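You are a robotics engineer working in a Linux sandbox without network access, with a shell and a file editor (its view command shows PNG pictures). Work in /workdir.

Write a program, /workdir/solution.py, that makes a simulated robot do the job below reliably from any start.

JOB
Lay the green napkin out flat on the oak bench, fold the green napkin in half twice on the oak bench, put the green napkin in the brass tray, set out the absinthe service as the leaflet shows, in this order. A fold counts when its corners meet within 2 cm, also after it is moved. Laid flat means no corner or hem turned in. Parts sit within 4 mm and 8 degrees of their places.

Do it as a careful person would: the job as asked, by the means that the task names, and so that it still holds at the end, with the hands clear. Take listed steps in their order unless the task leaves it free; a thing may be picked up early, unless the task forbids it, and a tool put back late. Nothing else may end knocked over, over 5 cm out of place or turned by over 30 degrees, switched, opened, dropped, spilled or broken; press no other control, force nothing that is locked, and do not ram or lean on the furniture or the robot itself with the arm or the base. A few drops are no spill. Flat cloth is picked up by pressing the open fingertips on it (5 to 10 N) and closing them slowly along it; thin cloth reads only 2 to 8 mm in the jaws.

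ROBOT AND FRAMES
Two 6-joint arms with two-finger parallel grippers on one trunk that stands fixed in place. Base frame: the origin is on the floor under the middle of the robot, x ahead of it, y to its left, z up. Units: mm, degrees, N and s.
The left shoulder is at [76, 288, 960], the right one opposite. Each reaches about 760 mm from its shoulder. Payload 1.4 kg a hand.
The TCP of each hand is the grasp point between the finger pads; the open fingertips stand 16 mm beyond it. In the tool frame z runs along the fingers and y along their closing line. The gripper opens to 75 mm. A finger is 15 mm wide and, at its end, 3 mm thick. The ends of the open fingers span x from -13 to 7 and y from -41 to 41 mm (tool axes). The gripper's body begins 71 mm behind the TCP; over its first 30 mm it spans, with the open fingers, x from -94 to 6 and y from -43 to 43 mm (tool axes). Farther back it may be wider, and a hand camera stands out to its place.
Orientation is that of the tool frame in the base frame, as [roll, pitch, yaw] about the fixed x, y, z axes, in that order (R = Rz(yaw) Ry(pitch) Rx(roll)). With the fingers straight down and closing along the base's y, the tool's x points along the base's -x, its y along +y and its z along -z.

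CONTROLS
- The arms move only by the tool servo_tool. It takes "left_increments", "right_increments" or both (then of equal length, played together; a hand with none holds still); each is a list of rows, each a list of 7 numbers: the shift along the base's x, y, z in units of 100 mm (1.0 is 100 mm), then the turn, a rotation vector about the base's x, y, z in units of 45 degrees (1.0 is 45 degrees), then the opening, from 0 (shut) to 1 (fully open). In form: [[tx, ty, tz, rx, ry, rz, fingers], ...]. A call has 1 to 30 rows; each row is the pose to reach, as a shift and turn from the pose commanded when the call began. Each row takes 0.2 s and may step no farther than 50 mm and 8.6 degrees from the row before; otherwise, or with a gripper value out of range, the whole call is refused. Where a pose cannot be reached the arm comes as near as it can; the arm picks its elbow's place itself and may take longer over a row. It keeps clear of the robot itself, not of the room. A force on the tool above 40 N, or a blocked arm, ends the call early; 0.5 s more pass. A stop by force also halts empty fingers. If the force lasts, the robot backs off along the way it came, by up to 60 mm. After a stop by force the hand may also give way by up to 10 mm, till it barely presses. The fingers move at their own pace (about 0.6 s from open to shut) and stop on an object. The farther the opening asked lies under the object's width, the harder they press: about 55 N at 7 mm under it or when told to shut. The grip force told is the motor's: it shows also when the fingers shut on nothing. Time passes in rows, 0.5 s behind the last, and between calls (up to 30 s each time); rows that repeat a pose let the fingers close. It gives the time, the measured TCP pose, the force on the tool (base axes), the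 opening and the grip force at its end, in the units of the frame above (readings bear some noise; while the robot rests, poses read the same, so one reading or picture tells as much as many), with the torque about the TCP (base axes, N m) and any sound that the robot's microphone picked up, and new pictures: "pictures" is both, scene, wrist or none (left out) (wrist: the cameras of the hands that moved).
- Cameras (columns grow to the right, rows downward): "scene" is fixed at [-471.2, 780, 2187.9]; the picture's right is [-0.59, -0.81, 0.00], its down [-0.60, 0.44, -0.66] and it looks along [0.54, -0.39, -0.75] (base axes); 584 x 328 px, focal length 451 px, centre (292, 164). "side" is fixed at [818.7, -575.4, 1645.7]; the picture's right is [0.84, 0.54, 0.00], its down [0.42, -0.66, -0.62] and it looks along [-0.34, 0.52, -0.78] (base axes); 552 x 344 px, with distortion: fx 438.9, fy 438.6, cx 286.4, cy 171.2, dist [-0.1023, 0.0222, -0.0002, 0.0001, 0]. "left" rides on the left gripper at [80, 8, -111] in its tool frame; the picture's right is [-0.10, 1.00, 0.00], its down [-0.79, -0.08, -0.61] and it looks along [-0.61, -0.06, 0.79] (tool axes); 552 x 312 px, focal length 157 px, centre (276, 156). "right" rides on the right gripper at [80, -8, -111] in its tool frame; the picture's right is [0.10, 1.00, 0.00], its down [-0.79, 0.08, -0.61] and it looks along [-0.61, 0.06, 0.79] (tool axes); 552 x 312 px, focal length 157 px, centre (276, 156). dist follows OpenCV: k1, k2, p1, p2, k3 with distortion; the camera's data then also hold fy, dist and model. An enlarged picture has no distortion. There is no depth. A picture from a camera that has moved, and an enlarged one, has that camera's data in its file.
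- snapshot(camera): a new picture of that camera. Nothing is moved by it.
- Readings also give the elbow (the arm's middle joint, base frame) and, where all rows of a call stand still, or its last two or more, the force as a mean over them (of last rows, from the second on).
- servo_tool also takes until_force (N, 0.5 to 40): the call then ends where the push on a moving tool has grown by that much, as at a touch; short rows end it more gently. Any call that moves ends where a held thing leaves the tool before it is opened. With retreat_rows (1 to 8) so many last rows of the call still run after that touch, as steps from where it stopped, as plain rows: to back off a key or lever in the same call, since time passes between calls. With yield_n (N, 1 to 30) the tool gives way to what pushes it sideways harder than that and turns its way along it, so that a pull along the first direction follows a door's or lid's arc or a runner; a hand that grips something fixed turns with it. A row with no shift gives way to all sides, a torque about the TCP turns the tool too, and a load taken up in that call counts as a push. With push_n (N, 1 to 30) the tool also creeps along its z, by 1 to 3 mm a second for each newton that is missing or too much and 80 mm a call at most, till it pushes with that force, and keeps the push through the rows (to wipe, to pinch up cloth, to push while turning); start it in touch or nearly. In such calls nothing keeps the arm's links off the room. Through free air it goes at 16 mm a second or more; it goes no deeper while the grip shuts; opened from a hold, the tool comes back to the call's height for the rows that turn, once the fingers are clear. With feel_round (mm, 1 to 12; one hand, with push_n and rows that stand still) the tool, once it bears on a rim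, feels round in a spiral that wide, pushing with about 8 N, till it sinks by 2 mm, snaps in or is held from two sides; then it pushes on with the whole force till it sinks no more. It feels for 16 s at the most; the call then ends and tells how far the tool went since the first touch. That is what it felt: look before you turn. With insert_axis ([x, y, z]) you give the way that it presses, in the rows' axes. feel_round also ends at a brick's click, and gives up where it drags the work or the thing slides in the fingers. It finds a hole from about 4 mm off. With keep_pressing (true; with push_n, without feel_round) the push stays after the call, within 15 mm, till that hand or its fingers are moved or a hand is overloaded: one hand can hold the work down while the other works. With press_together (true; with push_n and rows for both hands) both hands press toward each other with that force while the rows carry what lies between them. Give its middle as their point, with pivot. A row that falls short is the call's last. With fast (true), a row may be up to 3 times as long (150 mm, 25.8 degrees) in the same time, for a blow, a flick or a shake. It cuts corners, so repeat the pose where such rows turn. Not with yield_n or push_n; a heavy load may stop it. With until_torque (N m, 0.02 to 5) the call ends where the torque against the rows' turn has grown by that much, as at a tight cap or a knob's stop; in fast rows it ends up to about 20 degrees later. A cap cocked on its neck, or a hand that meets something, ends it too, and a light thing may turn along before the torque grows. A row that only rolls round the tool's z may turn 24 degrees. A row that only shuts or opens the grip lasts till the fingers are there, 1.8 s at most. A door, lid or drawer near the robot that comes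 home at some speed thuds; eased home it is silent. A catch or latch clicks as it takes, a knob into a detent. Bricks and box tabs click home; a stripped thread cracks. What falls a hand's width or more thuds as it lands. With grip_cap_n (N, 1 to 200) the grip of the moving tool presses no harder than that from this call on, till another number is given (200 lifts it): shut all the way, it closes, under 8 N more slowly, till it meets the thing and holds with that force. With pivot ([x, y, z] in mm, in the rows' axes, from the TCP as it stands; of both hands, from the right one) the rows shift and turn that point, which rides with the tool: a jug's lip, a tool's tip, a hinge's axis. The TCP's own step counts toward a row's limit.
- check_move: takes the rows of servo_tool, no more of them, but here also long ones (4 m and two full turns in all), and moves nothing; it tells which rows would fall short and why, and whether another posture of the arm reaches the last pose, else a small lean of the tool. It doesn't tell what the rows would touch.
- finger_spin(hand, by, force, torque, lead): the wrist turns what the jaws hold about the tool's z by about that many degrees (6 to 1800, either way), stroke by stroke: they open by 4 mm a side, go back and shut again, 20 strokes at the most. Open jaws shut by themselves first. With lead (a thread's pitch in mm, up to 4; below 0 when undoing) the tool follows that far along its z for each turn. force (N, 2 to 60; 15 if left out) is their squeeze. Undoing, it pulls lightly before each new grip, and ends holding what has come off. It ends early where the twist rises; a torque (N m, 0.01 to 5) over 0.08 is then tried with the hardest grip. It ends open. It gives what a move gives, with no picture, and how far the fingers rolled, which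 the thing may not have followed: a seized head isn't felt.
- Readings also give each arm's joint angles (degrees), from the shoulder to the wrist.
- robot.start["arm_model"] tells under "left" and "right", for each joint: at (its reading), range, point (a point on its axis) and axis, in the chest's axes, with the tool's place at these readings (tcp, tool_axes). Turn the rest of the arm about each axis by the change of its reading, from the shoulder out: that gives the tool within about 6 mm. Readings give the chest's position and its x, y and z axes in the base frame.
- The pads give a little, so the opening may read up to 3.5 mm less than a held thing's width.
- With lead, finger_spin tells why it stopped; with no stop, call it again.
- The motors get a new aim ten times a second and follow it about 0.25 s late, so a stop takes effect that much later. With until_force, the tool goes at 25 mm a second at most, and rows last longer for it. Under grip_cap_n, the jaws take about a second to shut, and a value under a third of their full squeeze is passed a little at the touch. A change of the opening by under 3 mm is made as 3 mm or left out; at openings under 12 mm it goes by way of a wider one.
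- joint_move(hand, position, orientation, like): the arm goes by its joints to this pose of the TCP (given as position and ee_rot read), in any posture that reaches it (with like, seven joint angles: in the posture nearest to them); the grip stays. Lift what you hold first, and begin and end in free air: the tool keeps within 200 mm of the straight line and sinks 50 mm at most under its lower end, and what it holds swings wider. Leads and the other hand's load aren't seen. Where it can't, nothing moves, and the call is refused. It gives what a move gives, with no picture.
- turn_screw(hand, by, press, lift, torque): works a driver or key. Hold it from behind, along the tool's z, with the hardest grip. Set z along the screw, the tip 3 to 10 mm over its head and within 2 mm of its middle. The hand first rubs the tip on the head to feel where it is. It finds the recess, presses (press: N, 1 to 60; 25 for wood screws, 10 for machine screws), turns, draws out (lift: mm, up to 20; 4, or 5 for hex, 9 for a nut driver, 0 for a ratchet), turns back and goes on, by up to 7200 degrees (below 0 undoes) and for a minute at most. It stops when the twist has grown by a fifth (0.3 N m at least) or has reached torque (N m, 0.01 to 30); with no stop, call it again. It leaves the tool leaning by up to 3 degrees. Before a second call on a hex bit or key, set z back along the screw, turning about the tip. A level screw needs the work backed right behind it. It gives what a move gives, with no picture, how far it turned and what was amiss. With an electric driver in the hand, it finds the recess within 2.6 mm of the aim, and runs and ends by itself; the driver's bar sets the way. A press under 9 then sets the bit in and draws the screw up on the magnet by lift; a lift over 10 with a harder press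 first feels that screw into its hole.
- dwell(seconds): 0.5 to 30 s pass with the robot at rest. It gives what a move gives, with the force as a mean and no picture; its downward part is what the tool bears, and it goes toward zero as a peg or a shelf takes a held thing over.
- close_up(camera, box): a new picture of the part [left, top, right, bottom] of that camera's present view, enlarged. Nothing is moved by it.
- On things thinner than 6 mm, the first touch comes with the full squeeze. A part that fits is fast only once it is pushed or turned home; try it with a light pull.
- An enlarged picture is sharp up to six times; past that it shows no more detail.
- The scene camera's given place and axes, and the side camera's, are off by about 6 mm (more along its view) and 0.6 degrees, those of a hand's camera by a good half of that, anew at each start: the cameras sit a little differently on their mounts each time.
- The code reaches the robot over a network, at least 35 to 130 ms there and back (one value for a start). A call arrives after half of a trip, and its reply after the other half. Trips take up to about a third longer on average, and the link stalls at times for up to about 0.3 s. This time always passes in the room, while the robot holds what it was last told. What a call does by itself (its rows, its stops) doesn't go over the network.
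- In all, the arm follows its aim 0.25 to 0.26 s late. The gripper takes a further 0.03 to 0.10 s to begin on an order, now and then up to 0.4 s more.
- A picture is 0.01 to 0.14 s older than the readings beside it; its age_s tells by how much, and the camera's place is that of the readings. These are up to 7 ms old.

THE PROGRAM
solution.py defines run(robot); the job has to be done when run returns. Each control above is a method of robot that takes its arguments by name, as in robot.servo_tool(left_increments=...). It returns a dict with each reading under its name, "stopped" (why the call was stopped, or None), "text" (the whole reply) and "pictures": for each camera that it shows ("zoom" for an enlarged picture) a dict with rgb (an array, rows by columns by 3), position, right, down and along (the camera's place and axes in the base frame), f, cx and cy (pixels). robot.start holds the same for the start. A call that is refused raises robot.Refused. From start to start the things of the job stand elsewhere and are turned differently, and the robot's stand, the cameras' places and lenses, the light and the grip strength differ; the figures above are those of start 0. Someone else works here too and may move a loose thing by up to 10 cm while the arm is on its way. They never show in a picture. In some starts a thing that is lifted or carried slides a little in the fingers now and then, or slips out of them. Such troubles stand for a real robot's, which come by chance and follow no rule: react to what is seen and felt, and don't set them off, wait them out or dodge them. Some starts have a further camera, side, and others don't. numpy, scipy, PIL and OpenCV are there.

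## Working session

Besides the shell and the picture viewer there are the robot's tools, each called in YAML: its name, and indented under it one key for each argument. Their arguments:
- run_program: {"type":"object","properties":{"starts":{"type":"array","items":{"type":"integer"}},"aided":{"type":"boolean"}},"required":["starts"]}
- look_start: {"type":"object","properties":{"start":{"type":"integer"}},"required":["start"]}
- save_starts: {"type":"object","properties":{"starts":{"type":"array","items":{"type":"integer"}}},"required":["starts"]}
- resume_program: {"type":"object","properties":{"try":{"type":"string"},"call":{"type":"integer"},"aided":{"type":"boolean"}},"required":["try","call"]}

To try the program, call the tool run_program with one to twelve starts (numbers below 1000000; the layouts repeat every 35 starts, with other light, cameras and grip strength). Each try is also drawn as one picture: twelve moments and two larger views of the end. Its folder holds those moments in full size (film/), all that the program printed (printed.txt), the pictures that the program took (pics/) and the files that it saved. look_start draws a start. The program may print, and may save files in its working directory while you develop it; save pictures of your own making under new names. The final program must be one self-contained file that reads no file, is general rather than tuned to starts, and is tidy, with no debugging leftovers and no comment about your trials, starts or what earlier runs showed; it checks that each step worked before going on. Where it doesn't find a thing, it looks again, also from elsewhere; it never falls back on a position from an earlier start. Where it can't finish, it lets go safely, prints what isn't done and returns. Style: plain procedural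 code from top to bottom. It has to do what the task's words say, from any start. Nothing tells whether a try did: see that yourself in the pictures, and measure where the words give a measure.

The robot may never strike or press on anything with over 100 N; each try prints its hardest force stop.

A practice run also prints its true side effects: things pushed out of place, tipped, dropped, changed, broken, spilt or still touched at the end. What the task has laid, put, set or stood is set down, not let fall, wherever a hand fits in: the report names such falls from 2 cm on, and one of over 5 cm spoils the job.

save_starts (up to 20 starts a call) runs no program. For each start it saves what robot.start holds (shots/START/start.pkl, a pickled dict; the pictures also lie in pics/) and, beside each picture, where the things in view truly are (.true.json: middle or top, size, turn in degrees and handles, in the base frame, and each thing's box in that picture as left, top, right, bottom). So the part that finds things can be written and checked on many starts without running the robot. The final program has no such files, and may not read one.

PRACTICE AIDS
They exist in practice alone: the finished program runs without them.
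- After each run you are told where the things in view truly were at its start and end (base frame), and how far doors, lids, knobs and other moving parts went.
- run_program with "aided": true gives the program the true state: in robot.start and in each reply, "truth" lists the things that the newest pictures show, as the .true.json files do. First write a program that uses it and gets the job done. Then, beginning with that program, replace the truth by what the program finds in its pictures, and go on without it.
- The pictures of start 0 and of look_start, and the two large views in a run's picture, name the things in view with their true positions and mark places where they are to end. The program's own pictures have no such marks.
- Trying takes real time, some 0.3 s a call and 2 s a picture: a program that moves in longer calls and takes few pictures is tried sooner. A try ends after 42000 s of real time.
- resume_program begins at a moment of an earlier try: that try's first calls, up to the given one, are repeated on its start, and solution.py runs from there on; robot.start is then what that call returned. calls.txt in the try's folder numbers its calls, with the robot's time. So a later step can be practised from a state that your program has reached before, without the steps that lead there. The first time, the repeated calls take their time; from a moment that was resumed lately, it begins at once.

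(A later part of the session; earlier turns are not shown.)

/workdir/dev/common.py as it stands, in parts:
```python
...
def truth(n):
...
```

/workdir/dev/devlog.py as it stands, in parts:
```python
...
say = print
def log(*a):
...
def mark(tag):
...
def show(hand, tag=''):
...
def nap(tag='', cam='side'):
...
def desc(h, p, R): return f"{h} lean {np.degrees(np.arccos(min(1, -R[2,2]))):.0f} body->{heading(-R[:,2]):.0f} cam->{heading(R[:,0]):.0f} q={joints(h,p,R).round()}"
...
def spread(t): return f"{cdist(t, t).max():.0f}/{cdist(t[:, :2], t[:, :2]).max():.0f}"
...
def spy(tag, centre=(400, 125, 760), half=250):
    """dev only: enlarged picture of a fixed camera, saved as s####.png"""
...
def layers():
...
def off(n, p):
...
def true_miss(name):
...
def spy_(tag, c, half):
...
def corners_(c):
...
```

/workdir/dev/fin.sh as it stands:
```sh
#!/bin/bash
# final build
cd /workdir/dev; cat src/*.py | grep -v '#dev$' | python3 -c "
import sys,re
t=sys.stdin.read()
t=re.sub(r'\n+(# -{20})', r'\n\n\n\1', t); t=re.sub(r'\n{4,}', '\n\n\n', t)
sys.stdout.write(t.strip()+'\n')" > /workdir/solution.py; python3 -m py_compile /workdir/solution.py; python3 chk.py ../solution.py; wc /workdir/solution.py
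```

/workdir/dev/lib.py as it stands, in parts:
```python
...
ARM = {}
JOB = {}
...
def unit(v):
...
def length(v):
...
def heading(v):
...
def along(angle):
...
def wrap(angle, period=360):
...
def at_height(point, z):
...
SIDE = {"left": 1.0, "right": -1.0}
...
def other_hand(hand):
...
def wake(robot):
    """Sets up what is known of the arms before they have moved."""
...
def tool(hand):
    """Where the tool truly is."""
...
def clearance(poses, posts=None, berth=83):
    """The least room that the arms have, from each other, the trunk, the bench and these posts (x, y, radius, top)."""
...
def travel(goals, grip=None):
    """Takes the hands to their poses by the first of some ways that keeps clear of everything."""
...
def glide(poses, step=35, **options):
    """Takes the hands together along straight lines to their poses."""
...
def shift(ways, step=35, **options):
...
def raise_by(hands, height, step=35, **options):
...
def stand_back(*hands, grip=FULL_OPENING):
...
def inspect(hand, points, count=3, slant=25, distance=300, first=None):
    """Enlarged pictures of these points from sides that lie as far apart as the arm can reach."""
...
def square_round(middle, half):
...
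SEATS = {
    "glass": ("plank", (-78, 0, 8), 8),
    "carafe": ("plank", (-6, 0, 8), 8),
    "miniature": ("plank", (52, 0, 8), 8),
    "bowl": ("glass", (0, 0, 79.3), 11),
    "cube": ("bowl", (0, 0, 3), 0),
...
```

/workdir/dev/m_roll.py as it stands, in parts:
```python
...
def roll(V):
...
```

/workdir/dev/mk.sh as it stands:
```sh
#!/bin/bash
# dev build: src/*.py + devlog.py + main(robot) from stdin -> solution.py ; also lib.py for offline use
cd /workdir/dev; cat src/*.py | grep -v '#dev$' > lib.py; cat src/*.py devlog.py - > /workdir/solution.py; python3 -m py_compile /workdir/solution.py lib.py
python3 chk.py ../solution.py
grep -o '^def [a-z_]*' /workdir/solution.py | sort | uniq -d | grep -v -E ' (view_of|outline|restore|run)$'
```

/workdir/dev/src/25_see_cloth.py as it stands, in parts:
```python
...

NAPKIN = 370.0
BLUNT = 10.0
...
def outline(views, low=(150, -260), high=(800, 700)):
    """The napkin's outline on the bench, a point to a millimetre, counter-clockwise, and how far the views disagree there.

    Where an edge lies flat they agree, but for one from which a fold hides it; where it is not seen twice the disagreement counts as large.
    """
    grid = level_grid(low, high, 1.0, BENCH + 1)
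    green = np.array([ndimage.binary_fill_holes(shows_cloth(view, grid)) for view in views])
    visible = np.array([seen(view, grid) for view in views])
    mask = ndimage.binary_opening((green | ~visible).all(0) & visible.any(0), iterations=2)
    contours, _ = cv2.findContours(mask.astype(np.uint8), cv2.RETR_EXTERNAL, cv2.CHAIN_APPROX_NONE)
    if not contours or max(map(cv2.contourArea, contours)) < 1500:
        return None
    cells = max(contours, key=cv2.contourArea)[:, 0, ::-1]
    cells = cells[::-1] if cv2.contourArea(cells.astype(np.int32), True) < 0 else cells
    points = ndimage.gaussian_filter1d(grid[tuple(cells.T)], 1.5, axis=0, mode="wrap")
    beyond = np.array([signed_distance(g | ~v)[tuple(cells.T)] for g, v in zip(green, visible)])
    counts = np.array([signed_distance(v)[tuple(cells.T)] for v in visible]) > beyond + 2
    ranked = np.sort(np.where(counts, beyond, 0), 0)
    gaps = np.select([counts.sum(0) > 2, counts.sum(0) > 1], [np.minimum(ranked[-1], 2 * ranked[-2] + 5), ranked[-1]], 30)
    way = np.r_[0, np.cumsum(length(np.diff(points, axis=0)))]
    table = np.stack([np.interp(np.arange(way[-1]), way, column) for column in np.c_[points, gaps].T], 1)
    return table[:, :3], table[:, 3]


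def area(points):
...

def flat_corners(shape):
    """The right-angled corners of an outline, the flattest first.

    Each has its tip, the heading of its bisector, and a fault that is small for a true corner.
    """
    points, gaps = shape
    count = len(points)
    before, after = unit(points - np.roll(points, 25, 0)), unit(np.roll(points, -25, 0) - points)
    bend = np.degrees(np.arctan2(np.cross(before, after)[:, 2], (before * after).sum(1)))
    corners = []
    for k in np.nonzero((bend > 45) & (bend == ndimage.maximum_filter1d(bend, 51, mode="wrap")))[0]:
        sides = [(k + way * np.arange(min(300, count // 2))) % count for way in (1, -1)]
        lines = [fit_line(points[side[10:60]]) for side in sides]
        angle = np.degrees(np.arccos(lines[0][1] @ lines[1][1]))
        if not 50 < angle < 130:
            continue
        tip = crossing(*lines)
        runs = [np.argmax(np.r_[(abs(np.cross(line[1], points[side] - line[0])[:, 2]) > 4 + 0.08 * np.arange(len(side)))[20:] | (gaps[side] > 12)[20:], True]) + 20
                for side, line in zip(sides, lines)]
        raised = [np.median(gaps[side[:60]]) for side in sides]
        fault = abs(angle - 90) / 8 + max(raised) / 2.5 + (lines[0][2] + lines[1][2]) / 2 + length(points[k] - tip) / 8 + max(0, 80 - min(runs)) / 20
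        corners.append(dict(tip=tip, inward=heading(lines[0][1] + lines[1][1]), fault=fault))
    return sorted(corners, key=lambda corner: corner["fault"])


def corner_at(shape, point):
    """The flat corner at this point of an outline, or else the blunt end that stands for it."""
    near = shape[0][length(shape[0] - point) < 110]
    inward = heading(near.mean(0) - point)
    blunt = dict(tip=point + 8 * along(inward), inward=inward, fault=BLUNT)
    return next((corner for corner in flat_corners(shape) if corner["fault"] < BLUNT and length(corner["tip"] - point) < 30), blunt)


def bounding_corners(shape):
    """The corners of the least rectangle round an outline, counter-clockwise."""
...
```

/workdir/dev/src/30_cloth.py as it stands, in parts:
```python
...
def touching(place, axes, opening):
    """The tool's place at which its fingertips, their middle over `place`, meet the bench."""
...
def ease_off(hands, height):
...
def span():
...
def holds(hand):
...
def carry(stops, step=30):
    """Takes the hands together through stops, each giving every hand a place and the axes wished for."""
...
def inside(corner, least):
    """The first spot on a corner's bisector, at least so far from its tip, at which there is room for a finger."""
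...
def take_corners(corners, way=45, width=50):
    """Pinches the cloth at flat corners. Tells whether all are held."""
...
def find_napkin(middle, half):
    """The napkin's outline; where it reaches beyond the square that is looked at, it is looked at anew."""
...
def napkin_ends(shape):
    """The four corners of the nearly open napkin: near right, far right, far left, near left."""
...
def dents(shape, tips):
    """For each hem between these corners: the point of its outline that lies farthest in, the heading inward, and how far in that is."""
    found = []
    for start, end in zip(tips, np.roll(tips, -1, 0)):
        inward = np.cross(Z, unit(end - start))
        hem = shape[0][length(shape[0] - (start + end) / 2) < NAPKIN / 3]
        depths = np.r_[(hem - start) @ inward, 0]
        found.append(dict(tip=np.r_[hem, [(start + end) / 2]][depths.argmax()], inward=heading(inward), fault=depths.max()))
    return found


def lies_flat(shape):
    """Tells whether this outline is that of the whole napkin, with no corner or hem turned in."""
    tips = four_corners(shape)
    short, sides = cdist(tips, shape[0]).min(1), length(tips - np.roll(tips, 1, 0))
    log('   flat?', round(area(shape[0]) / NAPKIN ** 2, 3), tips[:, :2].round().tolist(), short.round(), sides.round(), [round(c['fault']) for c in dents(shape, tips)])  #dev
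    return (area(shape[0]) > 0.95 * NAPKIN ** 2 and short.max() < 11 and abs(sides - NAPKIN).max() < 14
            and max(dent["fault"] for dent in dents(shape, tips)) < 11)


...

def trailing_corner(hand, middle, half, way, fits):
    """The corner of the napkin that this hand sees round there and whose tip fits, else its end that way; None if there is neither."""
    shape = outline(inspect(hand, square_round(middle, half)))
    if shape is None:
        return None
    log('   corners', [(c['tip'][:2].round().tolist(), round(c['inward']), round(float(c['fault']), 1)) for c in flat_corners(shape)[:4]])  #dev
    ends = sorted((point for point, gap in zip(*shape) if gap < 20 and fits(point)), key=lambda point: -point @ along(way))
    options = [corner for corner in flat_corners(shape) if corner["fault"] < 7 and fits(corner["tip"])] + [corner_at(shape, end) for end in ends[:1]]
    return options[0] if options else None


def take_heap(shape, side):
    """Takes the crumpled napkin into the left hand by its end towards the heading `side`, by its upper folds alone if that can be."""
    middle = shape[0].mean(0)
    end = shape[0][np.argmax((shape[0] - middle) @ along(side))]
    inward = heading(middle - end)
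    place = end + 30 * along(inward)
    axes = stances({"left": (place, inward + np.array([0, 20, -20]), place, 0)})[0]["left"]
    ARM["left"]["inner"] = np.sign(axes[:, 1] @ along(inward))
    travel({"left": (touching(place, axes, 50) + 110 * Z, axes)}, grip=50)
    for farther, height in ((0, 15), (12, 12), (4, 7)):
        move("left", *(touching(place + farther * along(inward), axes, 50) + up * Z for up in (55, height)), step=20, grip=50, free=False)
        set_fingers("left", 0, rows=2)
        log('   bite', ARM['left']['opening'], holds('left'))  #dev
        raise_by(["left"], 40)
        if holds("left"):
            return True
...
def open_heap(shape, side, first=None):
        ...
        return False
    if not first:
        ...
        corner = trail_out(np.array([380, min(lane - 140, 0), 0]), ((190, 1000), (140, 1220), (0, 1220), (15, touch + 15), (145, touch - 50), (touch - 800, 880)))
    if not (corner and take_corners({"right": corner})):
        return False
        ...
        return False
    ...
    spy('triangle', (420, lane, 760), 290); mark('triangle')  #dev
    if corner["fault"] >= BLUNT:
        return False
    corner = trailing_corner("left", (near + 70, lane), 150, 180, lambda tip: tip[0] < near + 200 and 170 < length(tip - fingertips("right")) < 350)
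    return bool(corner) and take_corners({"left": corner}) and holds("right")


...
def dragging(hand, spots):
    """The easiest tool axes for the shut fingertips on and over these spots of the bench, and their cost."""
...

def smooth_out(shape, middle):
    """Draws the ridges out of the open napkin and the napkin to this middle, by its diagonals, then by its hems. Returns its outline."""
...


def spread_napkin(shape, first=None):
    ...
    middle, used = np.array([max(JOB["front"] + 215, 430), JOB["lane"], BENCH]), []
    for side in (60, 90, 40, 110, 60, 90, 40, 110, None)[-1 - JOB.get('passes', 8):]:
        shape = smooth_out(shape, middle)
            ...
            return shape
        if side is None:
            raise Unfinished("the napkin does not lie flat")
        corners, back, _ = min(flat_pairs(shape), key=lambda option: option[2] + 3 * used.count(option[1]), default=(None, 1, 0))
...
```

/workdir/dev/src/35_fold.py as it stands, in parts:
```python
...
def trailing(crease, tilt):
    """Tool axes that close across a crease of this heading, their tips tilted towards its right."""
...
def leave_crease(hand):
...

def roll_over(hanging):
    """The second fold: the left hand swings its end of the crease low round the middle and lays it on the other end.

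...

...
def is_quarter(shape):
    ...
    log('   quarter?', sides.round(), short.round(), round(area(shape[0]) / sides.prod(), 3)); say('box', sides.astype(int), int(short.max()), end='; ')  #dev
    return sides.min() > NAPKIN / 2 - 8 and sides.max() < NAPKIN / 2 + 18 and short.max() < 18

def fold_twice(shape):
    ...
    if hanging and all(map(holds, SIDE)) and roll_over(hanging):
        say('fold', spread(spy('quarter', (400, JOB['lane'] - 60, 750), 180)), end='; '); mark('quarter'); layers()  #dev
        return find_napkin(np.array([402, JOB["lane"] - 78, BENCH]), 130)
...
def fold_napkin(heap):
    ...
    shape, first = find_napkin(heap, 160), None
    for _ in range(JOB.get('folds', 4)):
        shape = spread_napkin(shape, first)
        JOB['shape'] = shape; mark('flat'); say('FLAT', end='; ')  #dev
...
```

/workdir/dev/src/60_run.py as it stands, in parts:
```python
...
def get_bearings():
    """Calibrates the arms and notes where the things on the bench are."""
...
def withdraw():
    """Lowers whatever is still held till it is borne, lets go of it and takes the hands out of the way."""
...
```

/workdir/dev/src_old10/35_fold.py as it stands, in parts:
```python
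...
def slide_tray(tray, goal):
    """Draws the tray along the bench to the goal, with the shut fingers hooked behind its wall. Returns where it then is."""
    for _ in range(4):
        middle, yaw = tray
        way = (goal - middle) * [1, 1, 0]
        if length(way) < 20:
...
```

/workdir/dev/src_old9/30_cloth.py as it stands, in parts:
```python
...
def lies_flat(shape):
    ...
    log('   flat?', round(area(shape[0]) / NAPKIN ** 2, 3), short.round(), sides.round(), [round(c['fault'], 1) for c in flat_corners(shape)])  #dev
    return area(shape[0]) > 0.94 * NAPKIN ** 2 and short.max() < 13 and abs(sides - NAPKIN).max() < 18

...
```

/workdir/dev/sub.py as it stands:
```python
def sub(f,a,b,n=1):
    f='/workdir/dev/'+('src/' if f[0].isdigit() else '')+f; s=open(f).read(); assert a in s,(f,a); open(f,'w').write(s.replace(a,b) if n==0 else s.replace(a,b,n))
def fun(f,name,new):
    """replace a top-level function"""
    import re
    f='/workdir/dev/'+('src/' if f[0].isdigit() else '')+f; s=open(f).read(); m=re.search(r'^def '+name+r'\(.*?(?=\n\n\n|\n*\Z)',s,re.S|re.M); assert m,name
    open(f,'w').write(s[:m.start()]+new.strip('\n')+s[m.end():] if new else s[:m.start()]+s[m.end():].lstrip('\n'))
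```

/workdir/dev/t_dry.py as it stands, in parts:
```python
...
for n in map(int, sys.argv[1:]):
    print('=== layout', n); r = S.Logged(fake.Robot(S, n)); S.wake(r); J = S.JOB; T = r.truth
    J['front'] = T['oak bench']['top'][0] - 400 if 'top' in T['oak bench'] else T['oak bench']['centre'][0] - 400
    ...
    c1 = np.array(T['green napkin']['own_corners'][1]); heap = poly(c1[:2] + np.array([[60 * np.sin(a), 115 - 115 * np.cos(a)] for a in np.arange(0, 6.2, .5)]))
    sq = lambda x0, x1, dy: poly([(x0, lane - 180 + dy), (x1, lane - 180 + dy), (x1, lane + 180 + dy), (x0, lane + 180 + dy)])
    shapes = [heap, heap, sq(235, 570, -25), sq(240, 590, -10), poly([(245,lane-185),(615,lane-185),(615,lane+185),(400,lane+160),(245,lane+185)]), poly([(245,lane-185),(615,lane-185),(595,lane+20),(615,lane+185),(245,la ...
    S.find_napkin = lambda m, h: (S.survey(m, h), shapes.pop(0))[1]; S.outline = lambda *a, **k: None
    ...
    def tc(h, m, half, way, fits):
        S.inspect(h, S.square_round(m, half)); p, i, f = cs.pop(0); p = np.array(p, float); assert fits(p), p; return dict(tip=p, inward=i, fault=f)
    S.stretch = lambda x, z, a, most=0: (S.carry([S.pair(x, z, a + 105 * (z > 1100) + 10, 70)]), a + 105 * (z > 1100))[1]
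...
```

```bash
cd /workdir/dev; cp -r src src_old11; python3 - <<'EOF'
from sub import *
f='25_see_cloth.py'
sub(f,'NAPKIN = 370.0','NAPKIN = 375.0')
sub(f,'''    way = np.r_[0, np.cumsum(length(np.diff(points, axis=0)))]
''','''    outward = np.cross(unit(np.roll(points, -5, 0) - np.roll(points, 5, 0)), Z)
    points += outward * ndimage.gaussian_filter1d(np.minimum(ranked.sum(0) / np.maximum(counts.sum(0), 1), 2.5), 4, mode="wrap")[:, None]
    way = np.r_[0, np.cumsum(length(np.diff(points, axis=0)))]
''')
sub(f,'''    Each has its tip, the heading of its bisector, and a fault that is small for a true corner.''','''    Each has its tip, the heading of its bisector, a fault that is small for a true corner, and whether its tip is whole.''')
sub(f,'''        corners.append(dict(tip=tip, inward=heading(lines[0][1] + lines[1][1]), fault=fault))
''','''        inward, sharp = heading(lines[0][1] + lines[1][1]), abs(angle - 90) < 25 and length(points - tip).min() < 11
        corners.append(dict(tip=farthest(points[length(points - tip) < 30], inward + 180) if sharp else tip, inward=inward, fault=fault, sharp=sharp))
''')
sub(f,'''def flat_corners(shape):''','''def farthest(points, way):
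    """The tip of an outline towards this heading, with what its rounding has taken off."""
    return points[np.argmax(points @ along(way))] + 2 * along(way)


def flat_corners(shape):''')
sub(f,'''    blunt = dict(tip=point + 8 * along(inward), inward=inward, fault=BLUNT)
    return next((corner for corner in flat_corners(shape) if corner["fault"] < BLUNT and length(corner["tip"] - point) < 30), blunt)''',
'''    blunt = dict(tip=point + 8 * along(inward), inward=inward, fault=BLUNT, sharp=False)
    return next((corner for corner in flat_corners(shape) if (corner["sharp"] or corner["fault"] < BLUNT) and length(corner["tip"] - point) < 30), blunt)''')

f='30_cloth.py'
fun(f,'trailing_corner','''def trailing_corner(hand, middle, half, way, fits):
    """The corner of the napkin that this hand sees round there and whose tip fits, else its end that way; None if there is neither."""
    views, corner = [], None
    for count in (3, 2):
        views += inspect(hand, square_round(middle, half), count)
        shape = outline(views)
        ends = [point for point in shape[0] if fits(point)] if shape else []
        if not ends:
            half += 70
            continue
        log('   corners', [(c['tip'][:2].round().tolist(), round(c['inward']), round(float(c['fault']), 1)) for c in flat_corners(shape)[:4]])  #dev
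        corner = next((corner for corner in flat_corners(shape) if corner["fault"] < 7 and fits(corner["tip"])), corner_at(shape, farthest(np.array(ends), way)))
        if corner["fault"] < 6:
            break
        middle, half = corner["tip"] + 30 * along(corner["inward"]), 90
    return corner


def take_trailing(hand, corner):
    """Pinches the napkin at a corner, which is looked at anew if the hold fails. Tells whether it is held."""
    for last in (False, False, True):
        if corner is None or take_corners({hand: corner}) or last:
            return corner is not None and holds(hand)
        tip = corner["tip"]
        corner = trailing_corner(hand, tip, 110, corner["inward"] + 180, lambda point: length(point - tip) < 110)
''')
sub(f,'''    if not (corner and take_corners({"right": corner})):''','''    if not take_trailing("right", corner):''')
sub(f,'''    if corner["fault"] >= BLUNT:
        return False''','''    if corner["fault"] >= BLUNT and not corner["sharp"]:
        return False''')
sub(f,'''trailing_corner("left", (near + 70, lane), 150''','''trailing_corner("left", (near + 70, lane - 50), 150''')
sub(f,'''    return bool(corner) and take_corners({"left": corner}) and holds("right")''','''    return take_trailing("left", corner) and holds("right")''')
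sub(f,'''fault=depths.max()))''','''fault=depths.max(), sharp=False))''')
fun(f,'stroke','''def press_on(spots, ways, backs, forces):
    """Comes down from behind these spots of the napkin and presses the shut fingers on them, ready to go their ways. Tells whether the arms can."""
    found = {hand: dragging(hand, [spots[hand], spots[hand] + backs[hand], spots[hand] + ways[hand]]) for hand in SIDE}
    axes = {hand: axes for hand, (axes, _) in found.items()}
    log('   stroke', *[f"{found[h][1]:.0f} {ways[h][:2].round()} " + desc(h, at_height(spots[h], 751), axes[h]) for h in axes])  #dev
    places = {hand: touching(spots[hand], axes[hand], 0) for hand in SIDE}
    if max(cost for _, cost in found.values()) > 90 or clearance({hand: (places[hand] + backs[hand], axes[hand]) for hand in SIDE}) < 0:
        return False
    travel({hand: (places[hand] + backs[hand] + 60 * Z, axes[hand]) for hand in SIDE}, grip=0)
    glide({hand: (places[hand] + backs[hand] + 12 * Z, axes[hand]) for hand in SIDE}, free=False)
    glide({hand: (places[hand] + 5 * Z, axes[hand]) for hand in SIDE}, 10, free=False)
    for force in set(forces.values()):
        raise_by([hand for hand in SIDE if forces[hand] == force], -5, push=-force * Z, free=False)
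    return True


def stroke(corners, goals):
    """Draws two opposite corners or hems of the napkin to their goals, and no farther apart: a hard pull would raise a ridge."""
    ways = {hand: (goals[hand] - corners[hand]["tip"]) * [1, 1, 0] for hand in SIDE}
    backs = {hand: 25 * along(corner["inward"]) for hand, corner in corners.items()}
    if not any(press_on({hand: inside(corner, deeper + (20 if corner["sharp"] else 35)) for hand, corner in corners.items()}, ways, backs, dict.fromkeys(SIDE, 3))
               for deeper in (0, 25)):
        return
    way = unit(goals["left"] - goals["right"])
    wanted = length(tool("left")[0] + ways["left"] - tool("right")[0] - ways["right"])
    shift(ways, 7, free=False)
    lack = np.inf
    while 2 < wanted - span() < 0.45 * lack:
        lack = min(wanted - span(), 25)
        shift({hand: side * lack / 2 * way for hand, side in SIDE.items()}, 4, free=False)
        log('   pulled', round(lack), round(wanted - span()))  #dev
    ease_off(SIDE, 50)


def wipe(corners, hand):
    """Holds the napkin down at one of two opposite corners or hems while this hand wipes outward over the other, to turn back what lies on top."""
    out, depth = -along(corners[hand]["inward"]), 85
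    spots = {own: inside(corner, depth if own == hand or not corner["sharp"] else 40) for own, corner in corners.items()}
    ways = {own: (own == hand) * (depth + 35) * out for own in SIDE}
    if press_on(spots, ways, dict.fromkeys(SIDE, 0 * Z), {hand: 1.5, other_hand(hand): 7}):
        shift({hand: ways[hand]}, 8, free=False)
        ease_off(SIDE, 50)
''')
fun(f,'smooth_out','''def square_for(tips, middle):
    """Where the napkin's four corners are to be: as near to these tips as can be with its middle about there."""
    bearings = np.array([-135, -45, 45, 135])
    spin = np.clip(np.mean(wrap(heading((tips - tips.mean(0)).T) - bearings)), -3, 3)
    return np.clip(tips.mean(0), middle - (0, 8, 0), middle + (18, 12, 0)) + NAPKIN / 2 ** 0.5 * along(bearings + spin)


def smooth_out(shape, middle):
    """Draws the ridges out of the open napkin and the napkin to about this middle, by its diagonals and its hems. Returns its outline."""
    done, wiped = [], []
    for count, least in enumerate((0.66, 0.72, 0.8, 0.86, 0.9, 0.92, 0.92)):
        ends = napkin_ends(shape)
        tips = np.array([end["tip"] for end in ends])
        goals = square_for(tips, middle)
        lacks = {pair: NAPKIN * 2 ** 0.5 - length(tips[pair[0]] - tips[pair[1]]) for pair in ((2, 0), (3, 1))}
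        log('   lacks', np.round(list(lacks.values())), [int(e['sharp']) for e in ends], length(goals - tips).round())  #dev
        if area(shape[0]) < least * NAPKIN ** 2 or lies_flat(shape) and max(lacks.values()) < 4 + count and length(goals - tips).max() < 20:
            break
        blunt = [k for k, end in enumerate(ends) if not end["sharp"]]
        whole = [pair for pair in lacks if not set(pair) & set(blunt) and (not blunt or pair not in done)]
        hems = dict(zip(SIDE, dents(shape, tips)[2::-2]))
        if not blunt and len(done) % 3 == 2 and max(hem["fault"] for hem in hems.values()) >= BLUNT:
            stroke(hems, {hand: hem["tip"] - hem["fault"] * along(hem["inward"]) for hand, hem in hems.items()})
            done.append(None)
        elif whole:
            pair = max(whole, key=lambda pair: lacks[pair] + length(goals - tips)[list(pair)].max() / 4 - 15 * done[-2:].count(pair) ** 2 / 4)
            stroke({hand: ends[k] for hand, k in zip(SIDE, pair)}, dict(zip(SIDE, goals[list(pair)])))
            done.append(pair)
        elif set(blunt) - set(wiped) and area(shape[0]) > 0.88 * area(bounding_corners(shape)):
            k = max(set(blunt) - set(wiped))
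            wipe({"left": ends[2 + k % 2], "right": ends[k % 2]}, "left" if k > 1 else "right")
            wiped.append(k)
            say('wipe', end=' ')  #dev
        else:
            break
        corners_(spy('stroked', (420, JOB['lane'], 760), 290)); say(JOB['robot'].truth['green napkin']['lies_open'], end=' ')  #dev
        shape = find_napkin(middle, 210)
    return shape
''')
sub(f,'''None)[-1 - JOB.get('passes', 8):]:''','''None):''')
sub(f,'''        if side is None:
''','''        if time.time() - T0 > JOB['limit']: side = None  #dev
        if side is None:
''')
sub(f,'''area(shape[0]) > 0.95 * NAPKIN ** 2 and short''','''area(shape[0]) > 0.94 * NAPKIN ** 2 and short''')

f='35_fold.py'
sub(f,"range(JOB.get('folds', 4)):\n","range(4):\n        if _ and area(shape[0]) < 0.56 * NAPKIN ** 2 and not JOB.get('refold'): return shape  #dev\n")
fun(f,'roll_over','''def mismatch(middle):
    """By what angle round the middle the upper corners are short of the lower ones, and how much farther out they are; None if they can't be told apart."""
    shape = outline(inspect("right", square_round(middle + (190, -160, 0), 100), 2, 20, 290))
    if shape is None:
        return None
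    upper, lower = (at_height(farthest(shape[0], way) - middle, 0) for way in (-12, -74))
    say('mis', round(heading(upper) - heading(lower), 1), round(length(upper) - length(lower)), end='; '); log('   tips', (upper + middle)[:2], (lower + middle)[:2]); show('left', 'roll'); nap('rolling')  #dev
    return (heading(upper) - heading(lower), length(upper) - length(lower)) if 12 < length(upper - lower) < 130 else None


def roll_over(hanging):
    """The second fold: the left hand swings its end of the crease low round the middle, till the corners that trail after it meet the others.

    Tells whether the hand kept its hold.
    """
    start, end = ARM["left"]["aim"][0], ARM["right"]["aim"][0]
    middle = (start + end) / 2 + (np.mean(list(hanging.values())) - 164) * X
    first, angle, radius = heading(start - middle), 165, length(end - middle) + 8

    def stop(angle, height, radius):
        return {"left": (middle + np.sqrt(radius ** 2 - height ** 2) * along(first - angle) + height * Z, trailing(90 - angle, np.interp(angle, [0, 45], [30, -35])))}

    stops = [stop(now, np.interp(now, [0, 25, 135, angle], [0, 40, 40, 16]), np.interp(now, [0, angle], [length(start - middle), radius]))
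             for now in np.linspace(0, angle, 17)[1:]]
    carry(stops[:6], 15)
    leave_crease("right")
    stand_back("right")
    carry(stops[6:], 15)
    mark('rolling')  #dev
    short = 183 - angle
    for left, height in ((8, 12), (0, 6)):
        short, out = mismatch(middle) or (short, 0)
        change = np.clip(-1.2 * out, -18, 18) * (abs(out) > 3)
        carry([stop(angle + share * (short - left), height + up, radius + share ** 0.3 * change) for share, up in ((0.5, 8 + abs(change)), (1, 0))], 8)
        angle, radius, short = angle + short - left, radius + change, left
    mismatch(middle)  #dev
    held = holds("left")
    show('left', 'rolled'); mark('rolled')  #dev
    leave_crease("left")
    return held
''')
sub(f,"mark('quarter'); layers()","mark('quarter')")
sub(f,"sides.min() > NAPKIN / 2 - 8 and sides.max() < NAPKIN / 2 + 18","sides.min() > NAPKIN / 2 - 9 and sides.max() < NAPKIN / 2 + 18")
EOF
cat > m_all.py <<'EOF'
def main(robot):
    wake(robot); JOB['side'] = 'side' in robot.start['pictures']; JOB['fixed'] = robot.log[0][3]; JOB['limit'] = 1900
    get_bearings(); mark('cal')
    for step in (clear_bench, stow_napkin, return_tray, set_out_service):
        try: step()
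        except (Unfinished, robot.Refused) as e: say('NOT', step.__name__, e, end='; ')
        except Exception: log(traceback.format_exc()); say(traceback.format_exc()[-200:])
        withdraw(); mark(step.__name__)
        if step is return_tray: say('HOME', spread(spy('home', JOB['home'][0], 180)), end='; ')
    spy_('end', JOB['things']['plank'][0], 200); log('FINAL', *[n[:4] + true_miss(n) for n in SEATS]); say('seated', len(JOB['seated']))
EOF
./mk.sh < m_all.py
sed -i "s/J = S.JOB; T = r.truth/J = S.JOB; T = r.truth; J['limit'] = 1e9/; s/return dict(tip=p, inward=i, fault=f)/return dict(tip=p, inward=i, fault=f, sharp=f<9)/; s/lane - 180 + dy/lane - 187 + dy/g; s/lane + 180 + dy/lane + 187 + dy/g; s/sq(245, 615, 0)/sq(245, 619, 0)/g; s/sq(280, 620, 10),/poly([(245,lane-185),(615,lane-185),(615,lane+140),(570,lane+185),(245,lane+185)]), poly([(290,lane-185),(615,lane-185),(615,lane+185),(245,lane+185),(245,lane-140)]), sq(280, 620, 10),/" t_dry.py; mkdir -p /tmp/dry; time python3 t_dry.py 0 13 2>&1 | cut -c1-170 | tail -50
```

```text
=== layout 0
heap 1 0.18 heap 1 0.18    ! room -14 leeway 17 ['left', 'right'] glide:482<shift:486<stroke:1410<smooth_out:1455 {'left': array([256., 282., 750.]), 'right': array([586.
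0.18 0.18 0.18 0.18 wipe 0.18    ! room -19 leeway 40 ['left'] glide:482<shift:486<raise_by:490<press_on:1397 {'left': array([559., 275., 716.])}
   ! room -19 leeway 43 ['right'] glide:482<shift:486<wipe:1425<smooth_out:1459 {'right': array([249., -66., 752.])}
wipe 0.18 pair -1.0 0.18 0.18 
set [8, 8] set [8, 8] set [8, 8] ruck [8, 8]; strip [133 129 132 137]; mis 0.4 0; mis 0.4 0; mis 0.4 0; fold 231/231; === layout 13
heap 1 0.18 heap 1 0.18 0.18 0.18 0.18 0.18 wipe 0.18    ! room -16 leeway 39 ['left'] glide:482<shift:486<raise_by:490<press_on:1397 {'left': array([559., 182., 715.])}
   ! room -16 leeway 38 ['right'] glide:482<shift:486<wipe:1425<smooth_out:1459 {'right': array([ 251., -169.,  752.])}
wipe 0.18 pair -1.0 0.18 0.18 
set [8, 8] set [8, 8] set [8, 8] ruck [8, 8]; strip [133 129 132 137]; mis 0.4 0; mis 0.4 0; mis 0.4 0; fold 231/231; 
real	0m39.113s
user	0m39.026s
sys	0m0.191s
```

```bash
cd /workdir/dev; python3 -c "
from sub import *
sub('30_cloth.py','other_hand(hand): 7}','other_hand(hand): 6}')"; ./mk.sh < m_all.py
```

```text
(no output)
```

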